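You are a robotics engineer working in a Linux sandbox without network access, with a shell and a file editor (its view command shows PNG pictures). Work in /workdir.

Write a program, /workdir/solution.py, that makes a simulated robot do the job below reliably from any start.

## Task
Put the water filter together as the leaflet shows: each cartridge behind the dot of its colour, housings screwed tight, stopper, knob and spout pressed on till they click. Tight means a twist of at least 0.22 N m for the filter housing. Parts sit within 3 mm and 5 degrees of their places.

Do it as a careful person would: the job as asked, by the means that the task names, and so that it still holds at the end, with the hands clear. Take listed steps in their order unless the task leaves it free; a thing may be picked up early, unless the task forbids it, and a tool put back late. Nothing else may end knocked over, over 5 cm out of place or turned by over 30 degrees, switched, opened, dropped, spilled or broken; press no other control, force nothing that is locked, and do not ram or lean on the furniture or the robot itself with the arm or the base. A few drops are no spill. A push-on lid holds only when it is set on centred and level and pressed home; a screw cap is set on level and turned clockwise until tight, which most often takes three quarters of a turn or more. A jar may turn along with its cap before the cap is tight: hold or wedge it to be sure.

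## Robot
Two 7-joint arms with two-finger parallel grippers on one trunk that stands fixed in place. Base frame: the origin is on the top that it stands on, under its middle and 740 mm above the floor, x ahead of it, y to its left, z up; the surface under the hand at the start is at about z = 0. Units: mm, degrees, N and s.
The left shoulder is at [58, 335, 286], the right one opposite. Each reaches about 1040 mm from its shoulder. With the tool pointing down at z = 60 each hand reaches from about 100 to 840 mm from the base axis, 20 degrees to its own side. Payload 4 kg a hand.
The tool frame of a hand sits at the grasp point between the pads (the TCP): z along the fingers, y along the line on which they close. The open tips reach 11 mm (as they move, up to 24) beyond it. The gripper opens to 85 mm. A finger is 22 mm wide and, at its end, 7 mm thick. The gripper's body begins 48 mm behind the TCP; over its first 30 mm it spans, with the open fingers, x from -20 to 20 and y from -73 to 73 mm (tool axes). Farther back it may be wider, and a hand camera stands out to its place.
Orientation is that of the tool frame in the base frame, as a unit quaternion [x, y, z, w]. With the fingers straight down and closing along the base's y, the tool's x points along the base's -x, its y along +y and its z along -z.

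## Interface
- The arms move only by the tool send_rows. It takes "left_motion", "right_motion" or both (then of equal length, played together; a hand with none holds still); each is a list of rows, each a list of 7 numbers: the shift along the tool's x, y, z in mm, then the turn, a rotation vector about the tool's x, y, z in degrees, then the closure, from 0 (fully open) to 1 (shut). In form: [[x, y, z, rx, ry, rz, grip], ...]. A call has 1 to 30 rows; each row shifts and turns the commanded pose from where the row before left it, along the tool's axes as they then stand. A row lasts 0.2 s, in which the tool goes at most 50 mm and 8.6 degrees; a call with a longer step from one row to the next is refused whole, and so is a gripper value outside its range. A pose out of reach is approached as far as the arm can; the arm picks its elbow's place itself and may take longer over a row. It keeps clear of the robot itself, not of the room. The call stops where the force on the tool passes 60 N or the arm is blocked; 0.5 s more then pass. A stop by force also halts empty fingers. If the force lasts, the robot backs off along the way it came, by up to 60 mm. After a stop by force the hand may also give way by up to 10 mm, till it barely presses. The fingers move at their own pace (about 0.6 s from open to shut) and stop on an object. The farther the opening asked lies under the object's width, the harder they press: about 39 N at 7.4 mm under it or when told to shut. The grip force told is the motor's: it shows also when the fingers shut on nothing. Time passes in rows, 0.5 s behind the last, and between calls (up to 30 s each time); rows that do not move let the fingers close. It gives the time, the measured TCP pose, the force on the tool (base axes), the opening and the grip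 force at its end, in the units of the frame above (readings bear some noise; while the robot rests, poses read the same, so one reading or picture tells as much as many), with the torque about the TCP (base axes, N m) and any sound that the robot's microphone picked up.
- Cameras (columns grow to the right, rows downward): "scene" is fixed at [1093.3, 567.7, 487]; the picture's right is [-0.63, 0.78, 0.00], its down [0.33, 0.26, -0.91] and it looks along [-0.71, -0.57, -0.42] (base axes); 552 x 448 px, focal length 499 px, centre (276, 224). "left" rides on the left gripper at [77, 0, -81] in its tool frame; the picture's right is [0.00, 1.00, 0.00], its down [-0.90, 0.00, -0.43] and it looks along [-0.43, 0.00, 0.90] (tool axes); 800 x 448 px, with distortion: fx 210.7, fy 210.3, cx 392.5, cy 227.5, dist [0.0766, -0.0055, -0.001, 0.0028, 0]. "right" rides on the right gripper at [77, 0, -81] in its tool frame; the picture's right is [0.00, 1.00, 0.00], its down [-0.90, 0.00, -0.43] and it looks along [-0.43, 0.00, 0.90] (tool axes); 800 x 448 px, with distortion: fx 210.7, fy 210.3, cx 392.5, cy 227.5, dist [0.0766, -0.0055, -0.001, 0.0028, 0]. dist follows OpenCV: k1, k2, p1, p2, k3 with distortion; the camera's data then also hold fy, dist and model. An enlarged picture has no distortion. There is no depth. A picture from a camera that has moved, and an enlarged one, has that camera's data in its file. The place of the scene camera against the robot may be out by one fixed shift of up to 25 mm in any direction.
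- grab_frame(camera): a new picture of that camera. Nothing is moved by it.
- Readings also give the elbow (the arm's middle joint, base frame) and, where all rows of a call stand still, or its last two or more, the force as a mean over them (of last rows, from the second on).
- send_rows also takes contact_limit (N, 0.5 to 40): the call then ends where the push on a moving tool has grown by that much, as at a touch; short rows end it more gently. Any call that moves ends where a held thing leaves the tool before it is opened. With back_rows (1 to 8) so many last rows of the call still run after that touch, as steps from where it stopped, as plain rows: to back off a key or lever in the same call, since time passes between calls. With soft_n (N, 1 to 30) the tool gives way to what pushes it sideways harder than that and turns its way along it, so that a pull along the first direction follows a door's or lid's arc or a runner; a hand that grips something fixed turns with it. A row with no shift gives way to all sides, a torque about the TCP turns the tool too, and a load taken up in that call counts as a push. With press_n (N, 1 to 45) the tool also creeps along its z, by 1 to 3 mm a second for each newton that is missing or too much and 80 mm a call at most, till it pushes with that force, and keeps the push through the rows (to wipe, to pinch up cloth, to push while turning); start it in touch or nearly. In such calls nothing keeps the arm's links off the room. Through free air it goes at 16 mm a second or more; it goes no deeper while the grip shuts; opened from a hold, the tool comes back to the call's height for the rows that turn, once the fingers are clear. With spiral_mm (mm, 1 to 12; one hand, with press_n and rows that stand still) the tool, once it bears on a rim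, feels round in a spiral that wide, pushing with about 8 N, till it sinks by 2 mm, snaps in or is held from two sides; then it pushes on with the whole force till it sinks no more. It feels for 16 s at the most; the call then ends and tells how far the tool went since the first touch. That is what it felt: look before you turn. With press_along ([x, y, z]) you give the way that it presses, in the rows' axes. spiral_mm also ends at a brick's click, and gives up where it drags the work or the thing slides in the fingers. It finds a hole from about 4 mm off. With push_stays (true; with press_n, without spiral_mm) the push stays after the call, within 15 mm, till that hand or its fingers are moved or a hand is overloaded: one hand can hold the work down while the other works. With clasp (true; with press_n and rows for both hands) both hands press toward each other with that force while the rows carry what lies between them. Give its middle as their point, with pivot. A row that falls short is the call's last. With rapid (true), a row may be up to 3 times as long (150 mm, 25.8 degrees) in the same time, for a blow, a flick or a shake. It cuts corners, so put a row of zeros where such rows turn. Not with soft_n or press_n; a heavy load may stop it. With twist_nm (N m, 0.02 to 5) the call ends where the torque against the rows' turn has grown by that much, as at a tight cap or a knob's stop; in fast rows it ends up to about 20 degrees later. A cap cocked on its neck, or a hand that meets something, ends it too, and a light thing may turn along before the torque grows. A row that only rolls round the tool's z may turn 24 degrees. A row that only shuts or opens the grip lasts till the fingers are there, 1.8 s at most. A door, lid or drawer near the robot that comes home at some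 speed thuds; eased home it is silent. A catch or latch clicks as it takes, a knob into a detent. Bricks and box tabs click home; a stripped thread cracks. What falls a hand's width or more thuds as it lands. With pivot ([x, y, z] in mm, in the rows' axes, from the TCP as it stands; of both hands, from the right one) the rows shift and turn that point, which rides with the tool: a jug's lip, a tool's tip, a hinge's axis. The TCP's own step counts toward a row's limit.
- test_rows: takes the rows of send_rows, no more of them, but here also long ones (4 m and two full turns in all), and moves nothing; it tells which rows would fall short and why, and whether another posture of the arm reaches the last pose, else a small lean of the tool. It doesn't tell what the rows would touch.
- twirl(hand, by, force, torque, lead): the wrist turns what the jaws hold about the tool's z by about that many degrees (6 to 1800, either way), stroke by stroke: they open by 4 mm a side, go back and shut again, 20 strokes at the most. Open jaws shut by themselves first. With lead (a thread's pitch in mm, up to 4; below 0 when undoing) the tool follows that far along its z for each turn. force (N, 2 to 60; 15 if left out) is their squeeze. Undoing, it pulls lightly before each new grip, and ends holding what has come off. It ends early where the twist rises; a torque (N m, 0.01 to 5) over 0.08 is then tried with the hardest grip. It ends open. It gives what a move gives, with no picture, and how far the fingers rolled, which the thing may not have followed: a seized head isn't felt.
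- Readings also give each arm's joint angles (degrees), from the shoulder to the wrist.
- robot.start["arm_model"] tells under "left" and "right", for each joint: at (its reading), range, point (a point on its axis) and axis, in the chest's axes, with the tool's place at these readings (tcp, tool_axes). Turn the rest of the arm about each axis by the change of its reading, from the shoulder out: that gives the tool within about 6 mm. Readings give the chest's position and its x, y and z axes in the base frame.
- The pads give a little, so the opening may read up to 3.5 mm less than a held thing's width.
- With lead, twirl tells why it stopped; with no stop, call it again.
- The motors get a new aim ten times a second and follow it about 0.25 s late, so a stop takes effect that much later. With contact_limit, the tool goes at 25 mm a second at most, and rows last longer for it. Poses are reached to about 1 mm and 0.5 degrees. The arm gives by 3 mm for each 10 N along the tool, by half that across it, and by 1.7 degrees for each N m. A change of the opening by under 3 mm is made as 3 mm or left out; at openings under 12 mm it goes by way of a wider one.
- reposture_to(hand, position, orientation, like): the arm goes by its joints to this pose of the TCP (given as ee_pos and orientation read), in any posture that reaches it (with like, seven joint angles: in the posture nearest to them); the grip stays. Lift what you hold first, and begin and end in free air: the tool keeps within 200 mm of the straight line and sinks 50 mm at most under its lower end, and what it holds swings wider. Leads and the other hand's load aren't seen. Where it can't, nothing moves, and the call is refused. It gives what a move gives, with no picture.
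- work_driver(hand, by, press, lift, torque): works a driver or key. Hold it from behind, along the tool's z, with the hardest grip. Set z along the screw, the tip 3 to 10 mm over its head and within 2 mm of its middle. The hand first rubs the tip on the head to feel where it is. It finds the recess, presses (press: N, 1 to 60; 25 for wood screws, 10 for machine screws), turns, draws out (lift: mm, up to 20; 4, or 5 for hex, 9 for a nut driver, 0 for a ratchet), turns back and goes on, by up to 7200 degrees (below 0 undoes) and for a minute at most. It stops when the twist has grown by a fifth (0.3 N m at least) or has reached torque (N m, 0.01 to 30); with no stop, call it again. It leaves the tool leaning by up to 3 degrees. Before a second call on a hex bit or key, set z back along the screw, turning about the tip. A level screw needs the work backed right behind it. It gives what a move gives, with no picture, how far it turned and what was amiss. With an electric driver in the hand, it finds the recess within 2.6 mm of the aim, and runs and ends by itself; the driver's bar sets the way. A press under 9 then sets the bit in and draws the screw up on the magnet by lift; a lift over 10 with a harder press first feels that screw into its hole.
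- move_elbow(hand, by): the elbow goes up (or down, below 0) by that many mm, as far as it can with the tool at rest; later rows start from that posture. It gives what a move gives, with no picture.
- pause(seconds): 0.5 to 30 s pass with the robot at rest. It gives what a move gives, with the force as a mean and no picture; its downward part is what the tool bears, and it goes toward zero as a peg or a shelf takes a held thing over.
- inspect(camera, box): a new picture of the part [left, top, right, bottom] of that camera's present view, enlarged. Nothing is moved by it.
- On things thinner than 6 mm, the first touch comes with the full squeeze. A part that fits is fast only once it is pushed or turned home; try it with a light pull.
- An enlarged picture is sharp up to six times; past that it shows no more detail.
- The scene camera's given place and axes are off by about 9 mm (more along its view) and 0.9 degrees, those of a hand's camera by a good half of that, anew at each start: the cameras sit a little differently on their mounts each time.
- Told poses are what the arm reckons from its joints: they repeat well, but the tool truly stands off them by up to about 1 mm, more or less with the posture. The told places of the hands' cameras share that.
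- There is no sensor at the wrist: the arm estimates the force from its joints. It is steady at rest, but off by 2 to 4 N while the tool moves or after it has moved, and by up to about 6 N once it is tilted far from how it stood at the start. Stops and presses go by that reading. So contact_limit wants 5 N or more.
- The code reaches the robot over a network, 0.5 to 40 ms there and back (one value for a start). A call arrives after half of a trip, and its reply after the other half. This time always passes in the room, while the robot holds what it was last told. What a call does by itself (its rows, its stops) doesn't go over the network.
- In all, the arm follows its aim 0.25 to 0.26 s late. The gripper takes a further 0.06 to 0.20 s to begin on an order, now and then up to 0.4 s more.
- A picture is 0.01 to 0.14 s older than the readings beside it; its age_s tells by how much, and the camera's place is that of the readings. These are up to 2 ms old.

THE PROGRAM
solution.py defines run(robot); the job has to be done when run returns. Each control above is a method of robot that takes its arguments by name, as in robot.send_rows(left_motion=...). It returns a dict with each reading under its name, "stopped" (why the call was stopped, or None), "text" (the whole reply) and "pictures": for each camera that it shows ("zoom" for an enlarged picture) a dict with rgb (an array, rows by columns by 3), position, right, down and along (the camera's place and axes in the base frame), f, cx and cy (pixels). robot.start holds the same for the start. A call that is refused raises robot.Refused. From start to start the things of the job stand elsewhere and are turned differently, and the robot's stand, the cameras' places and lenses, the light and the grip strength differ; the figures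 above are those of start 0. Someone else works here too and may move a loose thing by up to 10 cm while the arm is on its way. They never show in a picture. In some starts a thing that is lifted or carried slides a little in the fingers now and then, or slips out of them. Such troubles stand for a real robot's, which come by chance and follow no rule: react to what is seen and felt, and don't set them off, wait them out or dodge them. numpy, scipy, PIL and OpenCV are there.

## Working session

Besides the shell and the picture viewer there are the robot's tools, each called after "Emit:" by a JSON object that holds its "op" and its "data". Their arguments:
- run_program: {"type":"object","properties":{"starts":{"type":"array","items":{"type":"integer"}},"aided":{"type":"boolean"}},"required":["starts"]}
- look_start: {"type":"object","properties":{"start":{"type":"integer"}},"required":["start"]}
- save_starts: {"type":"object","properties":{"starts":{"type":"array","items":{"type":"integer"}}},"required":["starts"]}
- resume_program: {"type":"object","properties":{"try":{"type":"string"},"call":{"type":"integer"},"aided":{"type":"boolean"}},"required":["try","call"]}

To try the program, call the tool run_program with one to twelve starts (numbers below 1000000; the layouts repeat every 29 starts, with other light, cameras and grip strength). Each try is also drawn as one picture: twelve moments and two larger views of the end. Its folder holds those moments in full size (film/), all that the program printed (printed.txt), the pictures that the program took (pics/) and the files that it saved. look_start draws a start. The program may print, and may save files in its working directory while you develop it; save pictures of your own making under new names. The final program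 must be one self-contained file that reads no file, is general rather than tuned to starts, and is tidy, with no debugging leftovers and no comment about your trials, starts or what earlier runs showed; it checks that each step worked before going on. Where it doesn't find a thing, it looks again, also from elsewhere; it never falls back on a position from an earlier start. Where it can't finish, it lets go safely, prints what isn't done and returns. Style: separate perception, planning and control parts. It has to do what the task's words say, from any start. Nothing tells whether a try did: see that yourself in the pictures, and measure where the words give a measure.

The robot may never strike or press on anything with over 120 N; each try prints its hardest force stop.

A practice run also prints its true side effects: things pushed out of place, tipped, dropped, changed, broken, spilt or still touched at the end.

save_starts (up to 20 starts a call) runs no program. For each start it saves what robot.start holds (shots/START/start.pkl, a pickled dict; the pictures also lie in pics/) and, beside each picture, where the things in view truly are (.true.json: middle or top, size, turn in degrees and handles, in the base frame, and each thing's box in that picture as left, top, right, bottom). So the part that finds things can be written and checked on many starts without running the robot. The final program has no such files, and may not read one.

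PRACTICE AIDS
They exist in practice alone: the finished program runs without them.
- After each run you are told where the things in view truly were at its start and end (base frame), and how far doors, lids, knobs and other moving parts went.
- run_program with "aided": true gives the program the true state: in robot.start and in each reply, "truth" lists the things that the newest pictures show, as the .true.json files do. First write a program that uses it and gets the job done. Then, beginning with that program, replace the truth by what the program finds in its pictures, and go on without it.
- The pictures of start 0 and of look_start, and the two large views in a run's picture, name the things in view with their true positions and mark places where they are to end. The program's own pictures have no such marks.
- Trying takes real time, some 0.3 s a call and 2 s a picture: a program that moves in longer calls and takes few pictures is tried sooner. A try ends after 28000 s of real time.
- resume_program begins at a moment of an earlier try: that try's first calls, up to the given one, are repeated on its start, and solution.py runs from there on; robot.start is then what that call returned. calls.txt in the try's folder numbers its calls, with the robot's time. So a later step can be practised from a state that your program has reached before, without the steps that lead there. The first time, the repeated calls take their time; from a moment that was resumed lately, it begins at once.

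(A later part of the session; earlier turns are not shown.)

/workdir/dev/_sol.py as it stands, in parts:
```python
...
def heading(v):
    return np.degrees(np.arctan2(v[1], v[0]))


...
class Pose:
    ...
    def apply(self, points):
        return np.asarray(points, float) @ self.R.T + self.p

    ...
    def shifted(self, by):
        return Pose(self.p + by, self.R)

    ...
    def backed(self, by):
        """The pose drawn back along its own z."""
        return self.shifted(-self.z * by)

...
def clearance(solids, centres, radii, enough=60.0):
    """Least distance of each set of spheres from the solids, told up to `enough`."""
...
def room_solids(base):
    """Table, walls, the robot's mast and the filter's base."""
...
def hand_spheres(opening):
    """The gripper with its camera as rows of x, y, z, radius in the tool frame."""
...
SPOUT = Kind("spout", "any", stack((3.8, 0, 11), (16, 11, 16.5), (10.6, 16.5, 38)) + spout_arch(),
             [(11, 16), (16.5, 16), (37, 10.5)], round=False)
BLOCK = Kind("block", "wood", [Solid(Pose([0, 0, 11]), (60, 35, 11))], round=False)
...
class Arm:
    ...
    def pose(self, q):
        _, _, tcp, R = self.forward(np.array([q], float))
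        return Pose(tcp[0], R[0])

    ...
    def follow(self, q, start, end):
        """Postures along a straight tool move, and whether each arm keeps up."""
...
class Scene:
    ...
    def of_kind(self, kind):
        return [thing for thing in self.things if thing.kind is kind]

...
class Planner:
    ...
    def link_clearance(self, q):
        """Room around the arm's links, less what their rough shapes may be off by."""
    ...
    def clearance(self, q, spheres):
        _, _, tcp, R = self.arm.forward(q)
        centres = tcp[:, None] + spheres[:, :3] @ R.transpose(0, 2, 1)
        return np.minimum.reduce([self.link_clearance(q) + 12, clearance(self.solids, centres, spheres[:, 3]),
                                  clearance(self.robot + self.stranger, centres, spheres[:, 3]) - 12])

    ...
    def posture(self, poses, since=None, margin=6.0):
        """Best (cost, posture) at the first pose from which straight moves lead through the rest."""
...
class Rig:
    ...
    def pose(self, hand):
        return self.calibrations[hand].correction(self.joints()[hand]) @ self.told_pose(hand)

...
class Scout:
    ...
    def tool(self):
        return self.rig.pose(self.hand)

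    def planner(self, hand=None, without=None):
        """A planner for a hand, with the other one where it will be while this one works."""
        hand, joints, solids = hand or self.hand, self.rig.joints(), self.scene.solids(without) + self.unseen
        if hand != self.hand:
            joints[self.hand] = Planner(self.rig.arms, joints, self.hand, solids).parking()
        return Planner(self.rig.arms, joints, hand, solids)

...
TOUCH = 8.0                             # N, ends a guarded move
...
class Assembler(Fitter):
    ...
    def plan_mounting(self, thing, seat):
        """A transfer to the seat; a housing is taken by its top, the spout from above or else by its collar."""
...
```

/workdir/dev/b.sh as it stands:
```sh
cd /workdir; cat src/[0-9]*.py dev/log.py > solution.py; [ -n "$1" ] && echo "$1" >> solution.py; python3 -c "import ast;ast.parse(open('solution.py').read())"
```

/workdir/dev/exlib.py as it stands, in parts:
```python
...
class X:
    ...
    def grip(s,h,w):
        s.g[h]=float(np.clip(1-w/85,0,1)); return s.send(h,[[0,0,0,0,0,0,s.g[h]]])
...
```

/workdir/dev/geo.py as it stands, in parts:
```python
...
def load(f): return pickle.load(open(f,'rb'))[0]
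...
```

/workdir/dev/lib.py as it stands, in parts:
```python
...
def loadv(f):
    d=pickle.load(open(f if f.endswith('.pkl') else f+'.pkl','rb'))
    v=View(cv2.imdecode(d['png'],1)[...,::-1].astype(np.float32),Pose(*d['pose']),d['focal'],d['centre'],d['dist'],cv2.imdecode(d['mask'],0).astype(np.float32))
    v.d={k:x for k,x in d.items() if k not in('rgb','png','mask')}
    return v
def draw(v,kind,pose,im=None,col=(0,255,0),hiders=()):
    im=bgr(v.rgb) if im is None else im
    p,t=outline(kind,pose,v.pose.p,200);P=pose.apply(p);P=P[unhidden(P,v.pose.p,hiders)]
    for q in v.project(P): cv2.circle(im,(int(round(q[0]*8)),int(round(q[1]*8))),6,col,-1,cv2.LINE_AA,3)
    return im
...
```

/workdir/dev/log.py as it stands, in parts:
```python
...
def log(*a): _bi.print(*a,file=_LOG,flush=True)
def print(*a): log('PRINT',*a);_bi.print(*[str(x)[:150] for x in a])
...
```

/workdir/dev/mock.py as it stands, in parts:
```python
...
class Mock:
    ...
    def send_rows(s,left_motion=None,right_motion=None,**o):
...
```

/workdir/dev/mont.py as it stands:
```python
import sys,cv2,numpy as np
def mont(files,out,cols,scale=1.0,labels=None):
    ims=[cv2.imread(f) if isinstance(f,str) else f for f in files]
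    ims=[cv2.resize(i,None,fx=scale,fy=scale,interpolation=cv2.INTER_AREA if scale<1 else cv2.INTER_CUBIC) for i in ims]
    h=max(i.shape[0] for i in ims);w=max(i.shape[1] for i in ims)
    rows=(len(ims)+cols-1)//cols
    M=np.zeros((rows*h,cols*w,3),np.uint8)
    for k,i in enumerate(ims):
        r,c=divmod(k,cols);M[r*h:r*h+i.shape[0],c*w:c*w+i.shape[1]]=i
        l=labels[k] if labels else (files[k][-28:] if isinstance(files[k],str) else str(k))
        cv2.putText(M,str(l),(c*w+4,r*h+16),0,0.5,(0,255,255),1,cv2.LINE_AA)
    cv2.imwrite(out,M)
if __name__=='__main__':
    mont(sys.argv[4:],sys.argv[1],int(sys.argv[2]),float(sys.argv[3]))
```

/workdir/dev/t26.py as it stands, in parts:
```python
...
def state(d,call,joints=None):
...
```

Emit:
{"op": "run_program", "data": {"starts": [153,154,155,156], "aided": true}}

```text
start 153: the program ran to its end; ended at 1731 s after 651 calls; force stops 0; side effects: none; picture: runs/041_start153/film.png
truly, at the start (base frame, mm): sealing ring middle [709.0, 148.0, 19.0], turned 176.0 degrees; white cartridge middle [788.0, -49.0, 44.0], turned 177.0 degrees; sealing ring middle [631.0, 154.0, 19.0], turned 176.0 degrees; black cartridge middle [714.0, -59.0, 44.0], turned -171.0 degrees; sealing ring middle [554.0, 159.0, 19.0], turned 176.0 degrees; orange cartridge middle [733.0, -119.0, 44.0], turned 152.0 degrees; filter housing middle [274.0, 7.0, 62.0], turned 171.0 degrees; filter housing middle [292.0, -111.0, 62.0], turned -175.0 degrees; filter housing middle [147.0, -68.0, 27.0], turned -118.0 degrees; filter spout middle [318.0, 129.0, 73.0], turned 173.0 degrees; drain stopper middle [404.0, 118.0, 25.0], turned 173.0 degrees; tap knob middle [476.0, 63.0, 11.0], turned -175.0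 degrees; filter leaflet middle [505.0, -287.0, 133.0], turned 173.0 degrees; small block middle [370.0, 122.0, 11.0], turned 173.0 degrees; ribbed board middle [631.0, 154.0, 9.0], turned 176.0 degrees
truly, at the end (base frame, mm): sealing ring middle [709.0, 148.0, 19.0], turned 176.0 degrees; white cartridge middle [788.0, -49.0, 44.0], turned 177.0 degrees; sealing ring middle [631.0, 154.0, 19.0], turned 176.0 degrees; black cartridge middle [714.0, -59.0, 44.0], turned -171.0 degrees; orange cartridge middle [435.0, -51.0, 88.0], turned -120.0 degrees; filter housing middle [271.0, 1.0, 62.0], turned 171.0 degrees; filter housing middle [435.0, -50.0, 96.0], turned -145.0 degrees; filter housing middle [147.0, -68.0, 27.0], turned -118.0 degrees; filter spout middle [25.0, 243.0, 11.0], turned -92.0 degrees; drain stopper middle [570.0, 8.0, 34.0], turned -9.0 degrees; tap knob middle [365.0, 1.0, 41.0], turned -93.0 degrees
knob: the knob slipped out of the fingers
knob: the knob is a little off where it was
stopper: the stopper slipped out of the fingers
ring behind the orange dot: the ring slipped out of the fingers
orange cartridge: the orange cartridge slipped out of the fingers
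housing behind the orange dot: the housing slipped out of the fingers
spout: the spout slipped out of the fingers
spout: the spout can be neither gripped nor pushed
spout: the spout can be neither gripped nor pushed
spout: the spout slipped out of the fingers
spout: the spout can be neither gripped nor pushed
spout: the spout can be neither gripped nor pushed
Stopped: gave up on the spout
[('knob', True, 5), ('stopper', True, 3), ('ring', True, 3), ('cartridge', True, 3), ('housing', True, 3), ('spout', False, 14)]

start 154: the program ran to its end; ended at 1249 s after 601 calls; force stops 0; side effects: none; picture: runs/041_start154/film.png
truly, at the start (base frame, mm): sealing ring middle [750.0, 129.0, 19.0], turned 178.0 degrees; white cartridge middle [703.0, 31.0, 44.0], turned 175.0 degrees; sealing ring middle [672.0, 133.0, 19.0], turned 178.0 degrees; black cartridge middle [779.0, -67.0, 44.0], turned 173.0 degrees; sealing ring middle [594.0, 136.0, 19.0], turned 178.0 degrees; orange cartridge middle [816.0, 21.0, 44.0], turned 158.0 degrees; filter housing middle [219.0, 97.0, 62.0], turned 174.0 degrees; filter housing middle [269.0, -42.0, 62.0], turned 163.0 degrees; filter housing middle [113.0, 40.0, 27.0], turned -103.0 degrees; filter spout middle [317.0, 98.0, 73.0], turned 177.0 degrees; drain stopper middle [404.0, 93.0, 25.0], turned 177.0 degrees; tap knob middle [488.0, 130.0, 11.0], turned -168.0 degrees; filter leaflet middle [420.0, -254.0, 133.0], turned 168.0 degrees; small block middle [369.0, 95.0, 11.0], turned 177.0 degrees
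truly, at the end (base frame, mm): sealing ring middle [749.0, 139.0, 19.0], turned 171.0 degrees; white cartridge middle [703.0, 31.0, 44.0], turned 175.0 degrees; sealing ring middle [672.0, 152.0, 19.0], turned 171.0 degrees; black cartridge middle [524.0, -50.0, 88.0], turned -38.0 degrees; sealing ring middle [524.0, -50.0, 32.0], turned 141.0 degrees; orange cartridge middle [816.0, 21.0, 44.0], turned 158.0 degrees; filter housing middle [525.0, -50.0, 96.0], turned -161.0 degrees; filter housing middle [48.0, -134.0, 28.0], turned -78.0 degrees; filter housing middle [113.0, 40.0, 27.0], turned -103.0 degrees; filter spout middle [348.0, -63.0, 81.0], turned 180.0 degrees; drain stopper middle [570.0, 8.0, 34.0], turned 78.0 degrees; tap knob middle [365.0, 1.0, 41.0], turned -168.0 degrees
knob: the knob slipped out of the fingers
stopper: the stopper slipped out of the fingers
stopper: the stopper had to be pushed
stopper: the stopper is not where it was
ring behind the black dot: the ring is a little off where it was
ring behind the black dot: the ring slipped out of the fingers
black cartridge: the black cartridge slipped out of the fingers
housing behind the black dot: the housing slipped out of the fingers
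spout: the spout slipped out of the fingers
[('knob', True, 3), ('stopper', True, 9), ('ring', True, 4), ('cartridge', True, 3), ('housing', True, 3), ('spout', True, 4)]

start 155: the program ran to its end; ended at 1486 s after 588 calls; force stops 0; side effects: none; picture: runs/041_start155/film.png
truly, at the start (base frame, mm): sealing ring middle [714.0, 151.0, 19.0], turned -171.0 degrees; white cartridge middle [750.0, 13.0, 44.0], turned 179.0 degrees; sealing ring middle [637.0, 139.0, 19.0], turned -171.0 degrees; black cartridge middle [711.0, -65.0, 44.0], turned 156.0 degrees; sealing ring middle [560.0, 128.0, 19.0], turned -171.0 degrees; orange cartridge middle [823.0, -110.0, 44.0], turned -16.0 degrees; filter housing middle [281.0, 82.0, 62.0], turned 178.0 degrees; filter housing middle [250.0, -18.0, 62.0], turned 167.0 degrees; filter housing middle [87.0, -98.0, 27.0], turned -98.0 degrees; filter spout middle [299.0, 159.0, 11.0], turned 175.0 degrees; drain stopper middle [435.0, 157.0, 25.0], turned 178.0 degrees; tap knob middle [418.0, 80.0, 11.0], turned 88.0 degrees; filter leaflet middle [487.0, -261.0, 133.0], turned 167.0 degrees; small block middle [400.0, 158.0, 11.0], turned 178.0 degrees; ribbed board middle [637.0, 139.0, 9.0], turned -171.0 degrees
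truly, at the end (base frame, mm): sealing ring middle [714.0, 151.0, 19.0], turned -171.0 degrees; white cartridge middle [615.0, -50.0, 88.0], turned 171.0 degrees; sealing ring middle [638.0, 140.0, 19.0], turned -171.0 degrees; black cartridge middle [711.0, -65.0, 44.0], turned 156.0 degrees; sealing ring middle [615.0, -49.0, 32.0], turned -152.0 degrees; orange cartridge middle [823.0, -110.0, 44.0], turned -16.0 degrees; filter housing middle [295.0, -8.0, 28.0], turned 175.0 degrees; filter housing middle [615.0, -50.0, 96.0], turned 114.0 degrees; filter housing middle [87.0, -98.0, 27.0], turned -98.0 degrees; filter spout middle [330.0, -123.0, 11.0], turned 68.0 degrees; drain stopper middle [570.0, 8.0, 34.0], turned 44.0 degrees; tap knob middle [365.0, 1.0, 41.0], turned 84.0 degrees
knob: the knob slipped out of the fingers
stopper: the stopper slipped out of the fingers
ring behind the white dot: the ring slipped out of the fingers
white cartridge: the white cartridge slipped out of the fingers
housing behind the white dot: the housing slipped out of the fingers
housing behind the white dot: the housing is a little off where it was
spout: the spout was met by the fingers too early
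spout: the spout was met by the fingers too early
spout: the spout was met by the fingers too early
spout: the spout was met by the fingers too early
spout: the spout slipped out of the fingers
spout: the spout had to be pushed
spout: the spout had to be pushed
Stopped: gave up on the spout
[('knob', True, 4), ('stopper', True, 3), ('ring', True, 3), ('cartridge', True, 3), ('housing', True, 4), ('spout', False, 14)]

start 156: the program ran to its end; ended at 2454 s after 880 calls; force stops 0; side effects: none; picture: runs/041_start156/film.png
truly, at the start (base frame, mm): sealing ring middle [721.0, 181.0, 19.0], turned 178.0 degrees; white cartridge middle [710.0, 82.0, 44.0], turned -170.0 degrees; sealing ring middle [644.0, 184.0, 19.0], turned 178.0 degrees; black cartridge middle [838.0, -46.0, 44.0], turned 31.0 degrees; sealing ring middle [566.0, 186.0, 19.0], turned 178.0 degrees; orange cartridge middle [817.0, 110.0, 44.0], turned -93.0 degrees; filter housing middle [322.0, 10.0, 27.0], turned -44.0 degrees; filter housing middle [300.0, -73.0, 62.0], turned 175.0 degrees; filter housing middle [199.0, -17.0, 62.0], turned 163.0 degrees; filter spout middle [334.0, 87.0, 21.0], turned 42.0 degrees; drain stopper middle [445.0, 100.0, 25.0], turned 180.0 degrees; tap knob middle [549.0, 75.0, 11.0], turned 64.0 degrees; filter leaflet middle [441.0, -235.0, 133.0], turned 176.0 degrees; small block middle [410.0, 100.0, 11.0], turned 180.0 degrees
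truly, at the end (base frame, mm): sealing ring middle [721.0, 181.0, 19.0], turned 178.0 degrees; white cartridge middle [710.0, 82.0, 44.0], turned -170.0 degrees; sealing ring middle [644.0, 184.0, 19.0], turned 178.0 degrees; black cartridge middle [847.0, -51.0, 44.0], turned 36.0 degrees; sealing ring middle [485.0, -50.0, 32.0], turned -180.0 degrees; orange cartridge middle [485.0, -51.0, 88.0], turned 141.0 degrees; filter housing middle [322.0, 10.0, 27.0], turned 45.0 degrees; filter housing middle [230.0, 22.0, 27.0], turned 42.0 degrees; filter housing middle [485.0, -50.0, 96.0], turned -173.0 degrees; filter spout middle [317.0, 64.0, 24.0], turned -112.0 degrees; drain stopper middle [620.0, 8.0, 34.0], turned 119.0 degrees; tap knob middle [400.0, 45.0, 14.0], turned 32.0 degrees
knob: the knob slipped out of the fingers
knob: the knob can be neither gripped nor pushed
knob: the knob can be neither gripped nor pushed
knob: the knob had to be pushed
knob: the knob is not where it was
knob: the knob can be neither gripped nor pushed
knob: the knob can be neither gripped nor pushed
Stopped: gave up on the knob
stopper: the stopper slipped out of the fingers
ring behind the orange dot: the ring slipped out of the fingers
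orange cartridge: the orange cartridge slipped out of the fingers
housing behind the orange dot: the housing slipped out of the fingers
spout: the spout had to be pushed
spout: the spout was met by the fingers too early
spout: the spout slipped out of the fingers
spout: the spout had to be pushed
spout: the spout had to be pushed
spout: the spout slipped out of the fingers
Could not look from there: no clear way for the right arm
spout: the spout had to be pushed
Stopped: gave up on the spout
[('knob', False, 14), ('stopper', True, 4), ('ring', True, 3), ('cartridge', True, 3), ('housing', True, 3), ('spout', False, 14)]
```

```bash
cd /workdir && cat > dev/lg.sh <<'E'
# lg.sh run "from-pattern" lines
n=$(grep -n "$2" runs/$1/log.txt | head -1 | cut -d: -f1)
tail -n +$n runs/$1/log.txt | grep -v "> plan\|back_off\|put_away\|< plan none\|> audit\|< advance\|< seek\|> advance\|gripcost.*cpu [01]$" | awk '!/^    #/ || /TOUCH|heard|stopped/' | sed 's/  */ /g' | cut -c1-${4:-170} | head -${3:-50}
E
sh dev/lg.sh 041_start155 "advance spout" 75 190
```

```text
 > take spout
 fit072 spout v1 q0.69 d[-0.9 -0.8 0.3] r[-0.1 -1.7 -0.4] err[ 0.5 -1.4 0.1] tilt 96/96 yaw 175/175.0
 #392 800s send l [313.6, 135.7, 41.0] F[-1.2, 0.2, 2.1] w30.5 {'contact_limit': 8.0} stopped in row 3 (left hand): TOUCH 
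PRINT spout: the spout was met by the fingers too early
STATE 393
 > seek spout
 guesses spout [[(0.64, [385.0, -82.0, 49.0], 97), (0.46, [420.0, -82.0, 49.0], 98)], [(0.63, [299.0, 159.0, 11.0], 96), (0.52, [304.0, 162.0, 24.0], 110), (0.35, [303.0, 150.0, 32.0], 98), 
 truth [([299.0, 159.0, 11.0], 96)]
 fit073 spout v2 q0.16 d[-0.6 -1.2 0.7] r[2.2 2.8 3.5] err[ 84.8 -242. 37.6] tilt 99/96 yaw 68/175.0
 fit074 spout v2 q0.12 d[-0.3 0.4 1.2] r[1.7 2.4 2.4] err[ 121.1 -242.1 37.1] tilt 100/96 yaw 68/175.0
 IDENT spout q0.16 [383.8 -83. 48.6] err[ 84.8 -242. 37.6] tilt 99/96 yaw 68/175.0
 fit075 spout v2 q0.62 d[-0.4 -0.5 -0.3] r[ 0.8 -0.8 0.2] err[ 0.8 -0.4 0.3] tilt 97/96 yaw 175/175.0
 fit076 spout v2 q0.44 d[-0.4 -0.8 0.2] r[3.2 3.2 1.7] err[ 5.7 2.8 13.2] tilt 113/96 yaw 179/175.0
 fit077 spout v2 q0.38 d[-2.5 1.3 0.9] r[ 2.2 -6.3 -2.3] err[ 6.3 -9.2 18.5] tilt 100/96 yaw 176/175.0
 fit078 spout v2 q0.27 d[-1. -0.8 0.2] r[ 0.1 0.7 -0.3] err[-11.5 0.8 0.2] tilt 96/96 yaw -7/175.0
 IDENT spout q0.62 [299.8 158.6 11.3] err[ 0.8 -0.4 0.3] tilt 97/96 yaw 175/175.0
STATE 411
 > take spout
 fit079 spout v1 q0.74 d[ 0. -0.8 0.9] r[-0.6 -0. -0.1] err[ 0.7 -1.2 -0.4] tilt 96/96 yaw 175/175.0
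 #420 886s send l [314.3, 136.3, 40.9] F[-1.7, 1.2, 1.2] w29.5 {'contact_limit': 8.0} stopped in row 2 (left hand): TOUCH 
PRINT spout: the spout was met by the fingers too early
STATE 421
 > seek spout
 guesses spout [[(0.64, [300.0, 159.0, 11.0], 96), (0.53, [304.0, 162.0, 24.0], 110), (0.39, [304.0, 152.0, 32.0], 96), (0.31, [288.0, 160.0, 11.0], 96)], [(0.64, [385.0, -82.0, 49.0], 98), 
 truth [([299.0, 159.0, 11.0], 96)]
 fit080 spout v2 q0.65 d[ 0.1 -0.7 -0.4] r[ 0.3 -1.2 0.2] err[ 0.5 -0.5 0.3] tilt 96/96 yaw 175/175.0
 fit081 spout v2 q0.45 d[-0.3 0.6 0.4] r[ 2.1 -0.9 -1.4] err[ 5.1 3.4 11.8] tilt 112/96 yaw -178/175.0
 fit082 spout v2 q0.28 d[ 0.6 -0.5 0.4] r[ 0.1 -4.1 -0.1] err[ 4.6 -7.9 20.4] tilt 96/96 yaw 173/175.0
 fit083 spout v2 q0.28 d[-0.2 -0.5 0.2] r[ 0.1 -0.2 -0.1] err[-11.3 0.1 0.2] tilt 96/96 yaw -6/175.0
 IDENT spout q0.65 [299.5 158.5 11.3] err[ 0.5 -0.5 0.3] tilt 96/96 yaw 175/175.0
STATE 433
 > take spout
 fit084 spout v1 q0.73 d[-0.2 -0.5 0.7] r[-0.6 0.2 -0. ] err[ 0.6 -1.1 -0.2] tilt 96/96 yaw 175/175.0
 #442 954s send l [314.1, 136.2, 40.6] F[-2.3, 0.3, 0.5] w26.4 {'contact_limit': 8.0} stopped in row 2 (left hand): TOUCH 
PRINT spout: the spout was met by the fingers too early
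STATE 443
 > seek spout
 guesses spout [[(0.65, [385.0, -81.0, 49.0], 97), (0.41, [420.0, -82.0, 49.0], 98)], [(0.65, [300.0, 159.0, 11.0], 96), (0.53, [304.0, 162.0, 24.0], 110), (0.38, [304.0, 152.0, 32.0], 96), 
 truth [([299.0, 159.0, 11.0], 96)]
 fit085 spout v2 q0.11 d[ 1. 1.9 -0. ] r[-0.1 -0.8 3.3] err[ 88.7 -240.1 37.9] tilt 97/96 yaw 70/175.0
 fit086 spout v2 q0.10 d[-0.8 0.5 0.5] r[0.9 0.5 1.4] err[ 121.7 -241.8 37.7] tilt 99/96 yaw 70/175.0
 IDENT spout q0.11 [387.7 -81.1 48.9] err[ 88.7 -240.1 37.9] tilt 97/96 yaw 70/175.0
 fit087 spout v2 q0.66 d[ 0. -0.8 -0.4] r[ 0.6 -0.8 0.1] err[ 0.5 -0.5 0.3] tilt 97/96 yaw 175/175.0
 fit088 spout v2 q0.45 d[-0.1 1. 0.5] r[ 2.8 -0.1 -0.5] err[ 5. 4. 11.8] tilt 113/96 yaw -178/175.0
 fit089 spout v2 q0.29 d[ 0.3 -2.2 0. ] r[-1.2 -4.4 1.1] err[ 4.7 -9.1 21. ] tilt 95/96 yaw 171/175.0
 fit090 spout v2 q0.28 d[-0.3 -1.3 0. ] r[-0.3 1.5 0.2] err[-11.8 0.6 0.3] tilt 96/96 yaw -8/175.0
 IDENT spout q0.66 [299.5 158.5 11.3] err[ 0.5 -0.5 0.3] tilt 97/96 yaw 175/175.0
STATE 461
 > take spout
 fit091 spout v1 q0.73 d[0.5 0. 1.4] r[-0.8 0.7 0.2] err[-0. -0.5 -0.9] tilt 96/96 yaw 175/175.0
 #471 1048s send l [314.4, 136.7, 40.4] F[0.1, 1.5, 2.0] w30.0 {'contact_limit': 8.0} stopped in row 3 (left hand): TOUCH 
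PRINT spout: the spout was met by the fingers too early
STATE 472
 > seek spout
 guesses spout [[(0.65, [443.0, -42.0, 83.0], 149)], [(0.57, [299.0, 161.0, 11.0], 95), (0.48, [300.0, 165.0, 22.0], 120), (0.32, [300.0, 174.0, 33.0], 96), (0.32, [306.0, 152.0, 32.0], 96)]
 truth [([299.0, 159.0, 11.0], 96)]
 fit092 spout v2 q0.25 d[2.7 2. 0.8] r[ 9.8 1.6 13.1] err[ 142.1 -199. 71.6] tilt 155/96 yaw -129/175.0
 IDENT spout q0.21 [441.1 -40. 82.6] err[ 142.1 -199. 71.6] tilt 155/96 yaw -129/175.0
 fit093 spout v2 q0.66 d[-0.6 -0.8 0.2] r[1.3 0.5 0.2] err[0.2 0.9 0. ] tilt 97/96 yaw 175/175.0
 fit094 spout v2 q0.37 d[-1.5 0.3 0.8] r[ 3.1 1.7 -1.7] err[ 2.6 5.5 10.2] tilt 123/96 yaw 180/175.0
 fit095 spout v2 q0.25 d[-4.9 -3.7 -0.9] r[ 0.5 -3.9 0.7] err[ 6.1 11.1 22.9] tilt 96/96 yaw 175/175.0
 fit096 spout v2 q0.26 d[6.9 1.5 1.2] r[ 1.3 -3.6 -0.1] err[ 0.7 -5. 18.8] tilt 98/96 yaw 175/175.0
 IDENT spout q0.66 [299.2 159.9 11. ] err[0.2 0.9 0. ] tilt 97/96 yaw 175/175.0
STATE 490
 > take spout
 fit097 spout v1 q0.70 d[ 0.8 -1.9 0.7] r[-1.4 -1. 0.4] err[-0.7 -1. -0.4] tilt 95/96 yaw 174/175.0
 fit098 spout v1 q0.75 d[-0.5 -0. -0.5] r[ 0.4 0.7 -0.1] err[-0.2 -1. 0.2] tilt 96/96 yaw 174/175.0
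 fit099 spout v2 q0.68 d[0.3 0.1 0.3] r[-0.4 -0.3 0.2] err[-0.4 -0.9 -0.1] tilt 95/96 yaw 174/175.0
 > lift
 < lift True cpu 0
 REFUSED reposture_to it found no way there; nothing moved
DROP spout [370.3 -45.3 131. ] [-0.2 -0.8 -0.5]
PRINT spout: the spout slipped out of the fingers
STATE 511
 > seek spout
```

```bash
cd /workdir && n=$(grep -n "advance spout" runs/041_start155/log.txt | head -1 | cut -d: -f1); tail -n +$n runs/041_start155/log.txt | grep -v "> plan\|< plan none" | head -22 | sed 's/  */ /g' | cut -c1-200; grep -n "#39[12]\b\|#42[0]\b" runs/041_start155/calls.txt | head; sed -n 385,394p runs/041_start155/calls.txt | cut -c1-250; cat src/40_control.py; ls runs/041_start155/film
```

```text
> advance spout
 < plan left cost 38 gripcost 17 z[-0.0, -0.97, -0.26] open 30 in[ 3.5 24.8 65.4] lift[ 0. 0. 40.] q[ 40. 24. 36. 136. -59. 42. -40.] to [365.2 -62.7 20.2] cpu 1
 #381 783s repo r [461.4, -328.6, 404.6] F[-0.3, 0.2, -1.0] w64.8 [0, 12, 0, 75, 0, 93, 90] 
 #382 785s repo r [251.8, -328.4, 753.4] F[0.5, -0.1, -2.5] w64.8 [0, -25, 0, 50, 0, 105, 90] 
 > take spout
 #383 787s send l [251.9, 328.9, 753.3] F[-0.5, -1.4, -2.1] w30.5 
 #384 790s repo l [445.4, 167.9, 430.6] F[-1.3, 0.8, 0.3] w30.5 [20, 0, 18, 93, -29, 73, -16] dq 5
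 #385 792s repo l [316.4, 159.7, 99.3] F[0.8, -1.5, 1.9] w30.5 [40, 24, 36, 136, -59, 42, -40] 
 #386 793s send l [316.5, 159.6, 99.4] F[0.6, -1.6, 1.7] w30.5 
 fit072 spout v1 q0.69 d[-0.9 -0.8 0.3] r[-0.1 -1.7 -0.4] err[ 0.5 -1.4 0.1] tilt 96/96 yaw 175/175.0
 #389 794s send l [317.6, 158.5, 99.2] F[-1.1, 1.0, 2.6] w30.5 
 #390 797s send l [314.4, 142.5, 56.1] F[-0.7, 1.0, 0.3] w30.5 {'contact_limit': 8.0} 
 #391 799s send l [313.0, 136.5, 41.6] F[-0.9, 0.3, 0.7] w30.5 {'contact_limit': 8.0} 
 #392 800s send l [313.6, 135.7, 41.0] F[-1.2, 0.2, 2.1] w30.5 {'contact_limit': 8.0} stopped in row 3 (left hand): TOUCH 
PRINT spout: the spout was met by the fingers too early
> put_away
 > back_off
 #393 803s send l [315.2, 161.2, 106.2] F[-1.3, 1.4, 0.3] w30.5 {'contact_limit': 20} 
STATE 393
> advance spout
 > seek spout
 #394 807s repo l [361.3, 191.3, 224.3] F[0.3, 0.0, -0.2] w30.5 [72, 12, 57, 115, -12, 59, -50] 
385 793.1 s send_rows
386 793.2 s grab_frame
387 793.4 s inspect
388 794.5 s send_rows
389 797.4 s send_rows
390 798.7 s send_rows
391 799.8 s send_rows
392 803.3 s send_rows
393 806.8 s reposture_to
394 807.9 s send_rows


# ======================================================================
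# Control: the robot's arms, grippers and cameras
# ======================================================================

class Trouble(Exception):
    """A step did not go as planned."""


class Hopeless(Exception):
    """The job cannot be finished."""


class Rig:
    """Thin layer over the robot's calls that keeps its latest readings."""

    def __init__(self, robot):
        self.robot, self.state, self.clicks = robot, robot.start, 0
        chest = Pose(self.state["chest position"], np.array(self.state["chest axes"]).T)
        self.arms = {hand: Arm(self.state["arm_model"][hand], chest) for hand in HANDS}
        self.closure = {hand: 0.0 for hand in HANDS}
        self.calibrations = {hand: Calibration(self.arms[hand]) for hand in HANDS}
        shots = {hand: self.shot(hand, self.state["pictures"][hand]) for hand in HANDS}
        self.lenses = {hand: self.calibrations[hand].view(shots[hand]) for hand in HANDS}
        self.mounts = {hand: shots[hand].tool.inv() @ shots[hand].camera for hand in HANDS}

    def call(self, name, **arguments):
        """Makes a call that moves; tells why it stopped, if it did."""
        try:
            self.state = getattr(self.robot, name)(**arguments)
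        except self.robot.Refused as refusal:
            raise Trouble(f"the robot refused {name}: {refusal}") from refusal
        self.clicks += any(sound in str(self.state.get("heard")) for sound in ("snap", "click"))
        return self.state["stopped"]

    def told_pose(self, hand):
        return Pose(self.state[hand + "_ee_pos"], Rotation.from_quat(self.state[hand + "_orientation"]).as_matrix())

    def pose(self, hand):
        return self.calibrations[hand].correction(self.joints()[hand]) @ self.told_pose(hand)

    def joints(self):
        return {hand: np.array(self.state[hand + "_joint angles"], float) for hand in HANDS}

    def width(self, hand):
        return float(np.clip(self.state[hand + "_gripper_width"], 0, FULL_OPENING))

    def rows(self, hand, steps, **options):
        """Plays steps of six numbers in the tool frame, keeping the grip."""
        rows = [[*map(float, step), self.closure[hand]] for step in steps]
        for first in range(0, len(rows), 30):
            if self.call("send_rows", **{hand + "_motion": rows[first:first + 30]}, **options):
                return self.state["stopped"]
        return None

    def line(self, hand, target, stride=30.0, **options):
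        """Straight move of the tool, at most `stride` mm a row."""
        start = self.pose(hand)
        distance, angle = start.gap(target)
        count = int(max(1, np.ceil(distance / stride), np.ceil(angle / 6)))
        poses = [start.toward(target, i / count) for i in range(count + 1)]
        steps = [a.inv() @ b for a, b in zip(poses, poses[1:])]
        return self.rows(hand, [[*step.p, *rotvec(step.R)] for step in steps], **options)

    def roll(self, hand, degrees):
        count = int(np.ceil(abs(degrees) / 20))
        return self.rows(hand, [[0, 0, 0, 0, 0, degrees / count]] * count) if count else None

    def rest(self, hand, count=1, **options):
        return self.rows(hand, [np.zeros(6)] * count, **options)

    def push(self, hand, force, **options):
        """Presses straight down with a force."""
        return self.rest(hand, 3, press_n=force, press_along=(-self.pose(hand).R[2]).tolist(), **options)

    def set_opening(self, hand, opening):
        self.closure[hand] = float(np.clip(1 - opening / FULL_OPENING, 0, 1))
        return self.rest(hand)

    def twirl(self, hand, **arguments):
        stopped = self.call("twirl", hand=hand, **arguments)
        self.closure[hand] = 1 - self.width(hand) / FULL_OPENING
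        return stopped

    def swing(self, hand, goal):
        """Move by the joints to a posture, in pieces that the robot plays without detours."""
        arm, now = self.arms[hand], self.joints()[hand]
        path = arm.forward(np.linspace(now, goal, 11))[2]
        bows = np.linalg.norm(path - np.linspace(path[0], path[-1], 11), axis=1).max()
        if bows < 120 and path[:, 2].min() > path[[0, -1], 2].min() - 30:
            pose = arm.pose(goal)
            try:
                return self.call("reposture_to", hand=hand, position=pose.p.tolist(),
                                 orientation=Rotation.from_matrix(pose.R).as_quat().tolist(), like=goal.tolist())
            except Trouble:
                if np.abs(goal - now).max() < 12:
                    raise
        return self.swing(hand, (now + goal) / 2) or self.swing(hand, goal)

    def camera(self, hand, tool):
        return tool @ self.mounts[hand] @ self.calibrations[hand].offset

    def shot(self, hand, picture):
        return Shot(picture, hand, self.told_pose(hand), self.joints()[hand], self.width(hand))

    def wide_shot(self, hand):
        return self.shot(hand, self.robot.grab_frame(camera=hand)["pictures"][hand])

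    def close_shot(self, hand, points, margin):
        """Enlarged picture that holds the points and a margin about them."""
        lens, around = self.lenses[hand], points[:, None] + margin * np.vstack([np.eye(3), -np.eye(3)])
        pixels = lens.project(around.reshape(-1, 3), self.camera(hand, self.pose(hand)))
        low, high = np.maximum(pixels.min(0), 0), np.minimum(pixels.max(0), lens.size)
        if (high - low).min() < 12:
            return self.wide_shot(hand)
        box = [int(v) for v in (*low, *high)]
        return self.shot(hand, self.robot.inspect(camera=hand, box=box)["pictures"]["zoom"])

    def wide_view(self, hand):
        return self.calibrations[hand].view(self.wide_shot(hand))

    def close_view(self, hand, points, margin=12.0):
        return self.calibrations[hand].view(self.close_shot(hand, points, margin))
00_0s.png
01_53s.png
02_84s.png
03_155s.png
04_240s.png
05_349s.png
06_440s.png
07_608s.png
08_857s.png
09_1201s.png
10_1340s.png
11_1486s.png
```

```bash
cd /workdir && cat > dev/t34.py <<'E'
import sys;sys.path.insert(0,'dev')
from t26 import *
A=state('041_start155',380);S=A.scene;t=S.of_kind(SPOUT)[0];seat=A.steps[-1][0]
print([(x.kind.name,x.pose.p.round(),round(heading(x.pose.R[:,0]))) for x in S.things if x.pose])
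h,pk,T=A.plan_mounting(t,seat);tool=pk.source@pk.grip.pose;print(h,tool.p,tool.R)
sp=hand_spheres(pk.grip.opening)
for b in (0,4,7):
  c=tool.backed(b).apply(sp[:,:3])
  print(b,[(x.kind.name,round(float(clearance(x.solids,c,sp[:,3])),1)) for x in S.things if x.pose and clearance(x.solids,c,sp[:,3])<20],clearance(room_solids(S.base),c,sp[:,3]).round(1))
print(A.planner(h,t).link_clearance(A.rig.arms[h].follow(pk.posture[None],tool.shifted(pk.approach),tool)[0][0]))
E
ls runs/041_start155/state3[78]*; python dev/t34.py; ls runs/041_start155/pics | grep -i "38[0-9]\|39[0-9]" | head; ls runs/041_start155/pics | wc -l
```

```text
runs/041_start155/state380.pkl
[('leaflet', array([ 508., -168.,    1.]), 167), ('block', array([399., 159.,  -0.]), 178), ('board', array([637., 140.,   0.]), -171), ('housing', array([615., -49.,  34.]), -180), ('housing', array([298.,  55.,  30.]), 91), ('housing', array([ 95., -36.,  29.]), 73), ('white cartridge', array([615., -49.,  44.]), -180), ('black cartridge', array([712., -65.,   0.]), -180), ('orange cartridge', array([ 824., -109.,    0.]), -180), ('ring', array([615., -49.,  30.]), -180), ('ring', array([637., 141.,  17.]), -180), ('ring', array([714., 153.,  17.]), -180), ('stopper', array([570.,   9.,  19.]), -180), ('spout', array([309.,  96.,  18.]), 174), ('knob', array([365.,   1.,  30.]), -180)]
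left [313.28 134.85  33.87] [[ 0.09  0.99 -0.05]
 [ 0.93 -0.1  -0.35]
 [-0.36 -0.02 -0.93]]
0 [('block', 0.9), ('spout', 4.4)] 8.1
4 [('block', 2.8), ('spout', 4.8)] 11.8
7 [('block', 2.9), ('spout', 5.6)] 14.6
[50. 50. 50.]
380_right.json
380_right.png
383_zoom.json
383_zoom.png
386_zoom.json
386_zoom.png
391_right.json
391_right.png
392_zoom.json
392_zoom.png
274
```

```bash
cd /workdir && ls runs/041_start155/pics | grep png | awk -F_ '$1>395 && $1<470' | tr '\n' ' '; cat > dev/t35.py <<'E'
import sys;sys.path.insert(0,'dev')
from lib import *
import pickle
S=pickle.load(open('runs/041_start155/state380.pkl','rb'));B=Pose(*S['things'][1][0])
ims=[]
for n in (72,79):
    v=loadv(f'runs/041_start155/fit{n:03d}');im=draw(v,SPOUT,Pose(*v.d['result']));draw(v,BLOCK,B,im,(0,0,255));ims.append(cv2.resize(im,None,fx=420/im.shape[1],fy=420/im.shape[1],interpolation=cv2.INTER_AREA))
    print([t for t in v.d['truth'] if 'block' in t['name'] or 'spout' in t['name']])
h=max(i.shape[0] for i in ims);cv2.imwrite('dev/o/m.png',np.hstack([np.pad(i,((0,h-i.shape[0]),(0,4),(0,0))) for i in ims]))
E
python dev/t35.py
```

```text
396_right.png 397_zoom.png 402_zoom.png 410_zoom.png 422_zoom.png 429_left.png 430_zoom.png 438_left.png 442_left.png 445_zoom.png 449_zoom.png 452_zoom.png 455_zoom.png 459_left.png 460_zoom.png 468_left.png [{'name': 'filter spout', 'centre': [299.0, 159.0, 11.0], 'size': [66.0, 32.0, 124.0], 'yaw': 175.0, 'tilt': 96, 'foot_top_z': [-12.0, 34.0]}, {'name': 'small block', 'centre': [400.0, 158.0, 11.0], 'size': [120.0, 70.0, 22.0], 'yaw': 178.0, 'tilt': 0, 'foot_top_z': [0.0, 22.0]}]
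[{'name': 'filter spout', 'centre': [299.0, 159.0, 11.0], 'size': [66.0, 32.0, 124.0], 'yaw': 175.0, 'tilt': 96, 'foot_top_z': [-12.0, 34.0]}, {'name': 'small block', 'centre': [400.0, 158.0, 11.0], 'size': [120.0, 70.0, 22.0], 'yaw': 178.0, 'tilt': 0, 'foot_top_z': [0.0, 22.0]}]
```

View /workdir/dev/o/m.png

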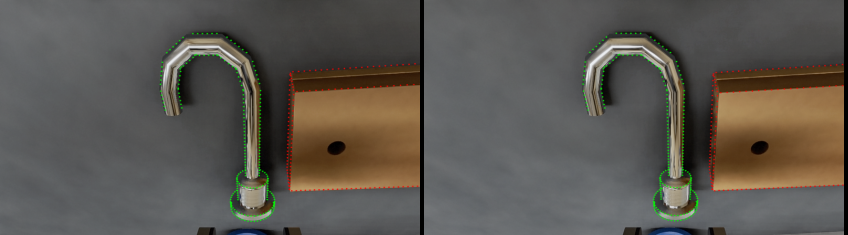

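```bash
cd /workdir && cat > solution.py <<'E'
import numpy as np,cv2
def run(robot):
    r=robot.start;g=1-30/85
    def show(r): print(r['left_ee_pos'],r['left_contact_force'],r['left_moment'],r['left_gripper_width'],np.round(r['left_joint angles']),r['stopped'] if 'stopped' in r else '')
    show(r)
    for i in range(6):
        r=robot.send_rows(left_motion=[[0,0,1.5,0,0,0,g]]+[[0,0,0,0,0,0,g]]*2);show(r)
        if abs(r['left_contact_force'][2])>14: break
    a=robot.inspect(camera='left',box=[300,230,500,400])['pictures']['zoom']['rgb']
    S=robot.grab_frame(camera='scene')['pictures']['scene']
    d=np.array(r['left_ee_pos'])-S['position'];u=S['cx']+S['f']*(d@S['right'])/(d@S['along']);v=S['cy']+S['f']*(d@S['down'])/(d@S['along'])
    b=robot.inspect(camera='scene',box=[int(u-70),int(v-90),int(u+70),int(v+30)])['pictures']['zoom']['rgb']
    cv2.imwrite('probe.png',np.hstack([cv2.resize(x,(int(x.shape[1]*400/x.shape[0]),400)) for x in (a,b)])[...,::-1])
E
```

```text
(no output)
```

Emit:
{"op": "resume_program", "data": {"try": "041_start155", "call": 390, "aided": true}}

```text
start 155: the program ran to its end; ended at 811 s after 8 calls; force stops 0; side effects: wf block is still touched; picture: runs/042_start155/film.png
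truly, at the start (base frame, mm): sealing ring middle [714.0, 151.0, 19.0], turned -171.0 degrees; white cartridge middle [750.0, 13.0, 44.0], turned 179.0 degrees; sealing ring middle [637.0, 139.0, 19.0], turned -171.0 degrees; black cartridge middle [711.0, -65.0, 44.0], turned 156.0 degrees; sealing ring middle [560.0, 128.0, 19.0], turned -171.0 degrees; orange cartridge middle [823.0, -110.0, 44.0], turned -16.0 degrees; filter housing middle [281.0, 82.0, 62.0], turned 178.0 degrees; filter housing middle [250.0, -18.0, 62.0], turned 167.0 degrees; filter housing middle [87.0, -98.0, 27.0], turned -98.0 degrees; filter spout middle [299.0, 159.0, 11.0], turned 175.0 degrees; drain stopper middle [435.0, 157.0, 25.0], turned 178.0 degrees; tap knob middle [418.0, 80.0, 11.0], turned 88.0 degrees; filter leaflet middle [487.0, -261.0, 133.0], turned 167.0 degrees; small block middle [400.0, 158.0, 11.0], turned 178.0 degrees; ribbed board middle [637.0, 139.0, 9.0], turned -171.0 degrees
truly, at the end (base frame, mm): sealing ring middle [716.0, 154.0, 19.0], turned -172.0 degrees; white cartridge middle [700.0, -150.0, 24.0], turned 153.0 degrees; sealing ring middle [640.0, 144.0, 19.0], turned -172.0 degrees; black cartridge middle [711.0, -65.0, 44.0], turned 156.0 degrees; sealing ring middle [610.0, 91.0, 9.0], turned -127.0 degrees; orange cartridge middle [823.0, -110.0, 44.0], turned -16.0 degrees; filter housing middle [127.0, 117.0, 28.0], turned 141.0 degrees; filter housing middle [615.0, -50.0, 96.0], turned -100.0 degrees; filter housing middle [87.0, -98.0, 27.0], turned -98.0 degrees; filter spout middle [299.0, 159.0, 11.0], turned 175.0 degrees; drain stopper middle [570.0, 8.0, 34.0], turned 43.0 degrees; tap knob middle [365.0, 1.0, 41.0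], turned 84.0 degrees; small block middle [400.0, 158.0, 11.0], turned 178.0 degrees; ribbed board middle [638.0, 141.0, 9.0], turned -171.0 degrees; filter leaflet middle [487.0, -261.0, 133.0], turned 167.0 degrees
[312.9, 137.1, 41.5] [0.0, 1.6, 0.4] [-0.13, 0.18, 0.02] 29.5 [ 37.  34.  26. 140. -84.  34. -20.] None
[313.4, 136.0, 40.9] [-0.1, 1.3, 0.7] [-0.09, 0.11, 0.02] 29.5 [ 37.  34.  26. 140. -84.  34. -19.] None
[313.4, 135.9, 40.8] [-1.5, 3.5, 5.3] [-0.07, 0.0, 0.08] 29.5 [ 37.  34.  26. 140. -85.  34. -19.] None
[313.5, 135.8, 40.8] [-3.4, 3.9, 9.0] [-0.04, -0.24, 0.13] 29.5 [ 37.  34.  26. 140. -85.  34. -19.] None
[313.3, 135.7, 40.7] [-2.5, 5.0, 13.2] [-0.07, -0.32, 0.15] 30.0 [ 37.  34.  26. 140. -86.  34. -18.] None
[313.7, 135.5, 40.7] [-3.7, 6.4, 15.8] [0.04, -0.44, 0.2] 30.0 [ 38.  34.  26. 140. -86.  34. -18.] None
```

```bash
cd /workdir && sh dev/b.sh; ls runs/042_start155 | head -20; cp runs/042_start155/probe.png dev/o/m.png
```

```text
calls.txt
film
film.png
pics
printed.txt
probe.png
solution.py
```

View /workdir/dev/o/m.png

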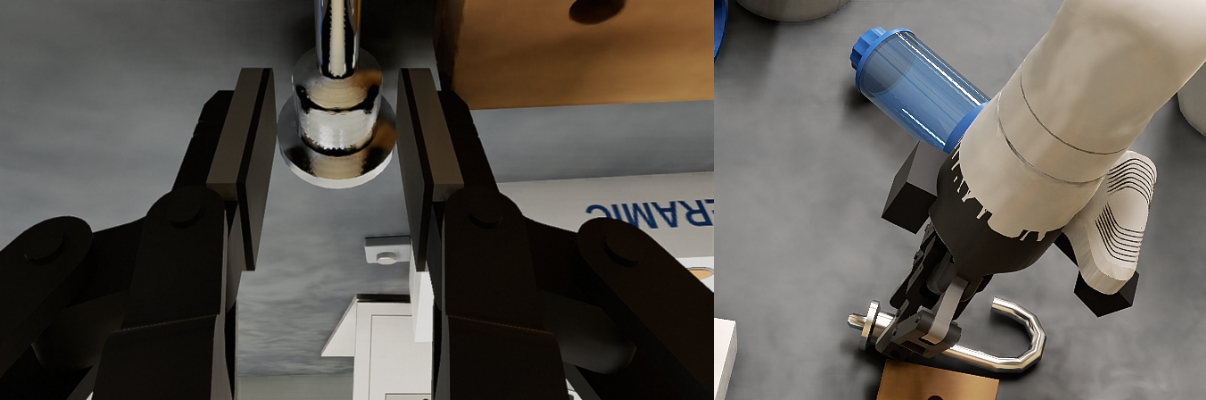

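```bash
cd /workdir && for r in 039_start141 039_start142 038_start139; do grep -A60 "> advance ring" runs/$r/log.txt | grep -B2 -A3 "> let_go" | grep "#" | sed 's/  */ /g' | cut -c1-110 | head -10; echo; done
```

```text
 #147 263s send r [449.1, 199.3, 72.4] F[-1.1, 1.0, 0.3] w7.6 {'contact_limit': 8.0} 
 #148 264s send r [449.6, 199.8, 69.4] F[-0.8, 0.7, 0.0] w7.6 {'contact_limit': 8.0} 
 #149 265s send r [447.9, 200.4, 69.2] F[-2.9, 2.3, -0.1] w17.2 
 #150 266s send r [449.6, 198.9, 81.7] F[-0.4, 0.4, -0.1] w17.2 
 #151 267s send r [447.2, 201.0, 139.8] F[-1.0, 1.3, -0.9] w17.2 
 #180 308s send l [413.5, 100.7, 72.2] F[-0.8, 1.5, 0.8] w7.6 {'contact_limit': 8.0} 
 #181 309s send l [413.8, 99.0, 70.4] F[-0.6, 1.2, -0.4] w7.6 {'contact_limit': 8.0} 
 #182 310s send l [413.8, 98.5, 70.6] F[-0.8, -0.1, 0.0] w17.2 
 #183 311s send l [413.5, 99.2, 82.4] F[-0.5, 0.8, -1.0] w17.2 
 #184 312s send l [413.3, 98.3, 140.5] F[0.9, 1.9, -0.4] w17.2 

 #153 275s send l [622.2, -27.0, 72.8] F[1.1, -1.4, -0.5] w7.5 {'contact_limit': 8.0} 
 #154 276s send l [622.6, -25.7, 70.3] F[0.7, -1.3, -0.6] w7.5 {'contact_limit': 8.0} 
 #155 277s send l [623.4, -24.8, 70.4] F[1.8, 0.6, -0.2] w16.9 
 #156 278s send l [622.4, -26.5, 82.6] F[1.1, -1.4, -2.8] w17.2 
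 #157 279s send l [623.9, -24.2, 140.5] F[1.4, -1.5, -2.6] w17.2 
 #182 311s send l [543.0, -32.8, 72.4] F[0.6, -0.6, -0.2] w7.5 {'contact_limit': 8.0} 
 #183 312s send l [543.4, -32.7, 70.4] F[0.3, -0.4, -0.5] w7.5 {'contact_limit': 8.0} 
 #184 312s send l [544.5, -31.6, 69.6] F[1.9, 1.0, 0.2] w16.9 
 #185 314s send l [543.2, -33.2, 81.9] F[0.2, -0.7, -3.1] w17.2 
 #186 315s send l [544.7, -30.9, 139.6] F[1.4, 0.0, -1.8] w17.2 

 #152 259s send l [633.0, -32.8, 72.7] F[-0.2, 0.3, 0.2] w7.6 {'contact_limit': 8.0} 
 #153 260s send l [632.5, -33.9, 69.3] F[-0.8, 0.7, 0.6] w7.6 {'contact_limit': 8.0} 
 #154 261s send l [633.5, -32.3, 70.1] F[0.7, 2.2, 2.0] w17.2 
 #155 262s send l [632.2, -34.1, 81.2] F[0.3, 1.4, 1.2] w17.2 
 #156 263s send l [633.7, -31.0, 139.5] F[0.4, 1.9, 0.1] w17.2 
 #182 297s send l [546.6, -37.8, 71.5] F[0.7, -0.3, 1.2] w7.6 {'contact_limit': 8.0} 
 #183 298s send l [546.0, -37.8, 69.8] F[-0.2, -1.3, 1.5] w7.6 {'contact_limit': 8.0} 
 #184 299s send l [547.0, -36.6, 70.1] F[1.9, 1.5, 1.9] w17.2 
 #185 300s send l [545.3, -38.0, 82.1] F[-0.8, 0.9, 1.0] w17.2 
 #186 302s send l [547.7, -36.9, 140.2] F[0.3, 0.5, 0.1] w17.2 
```

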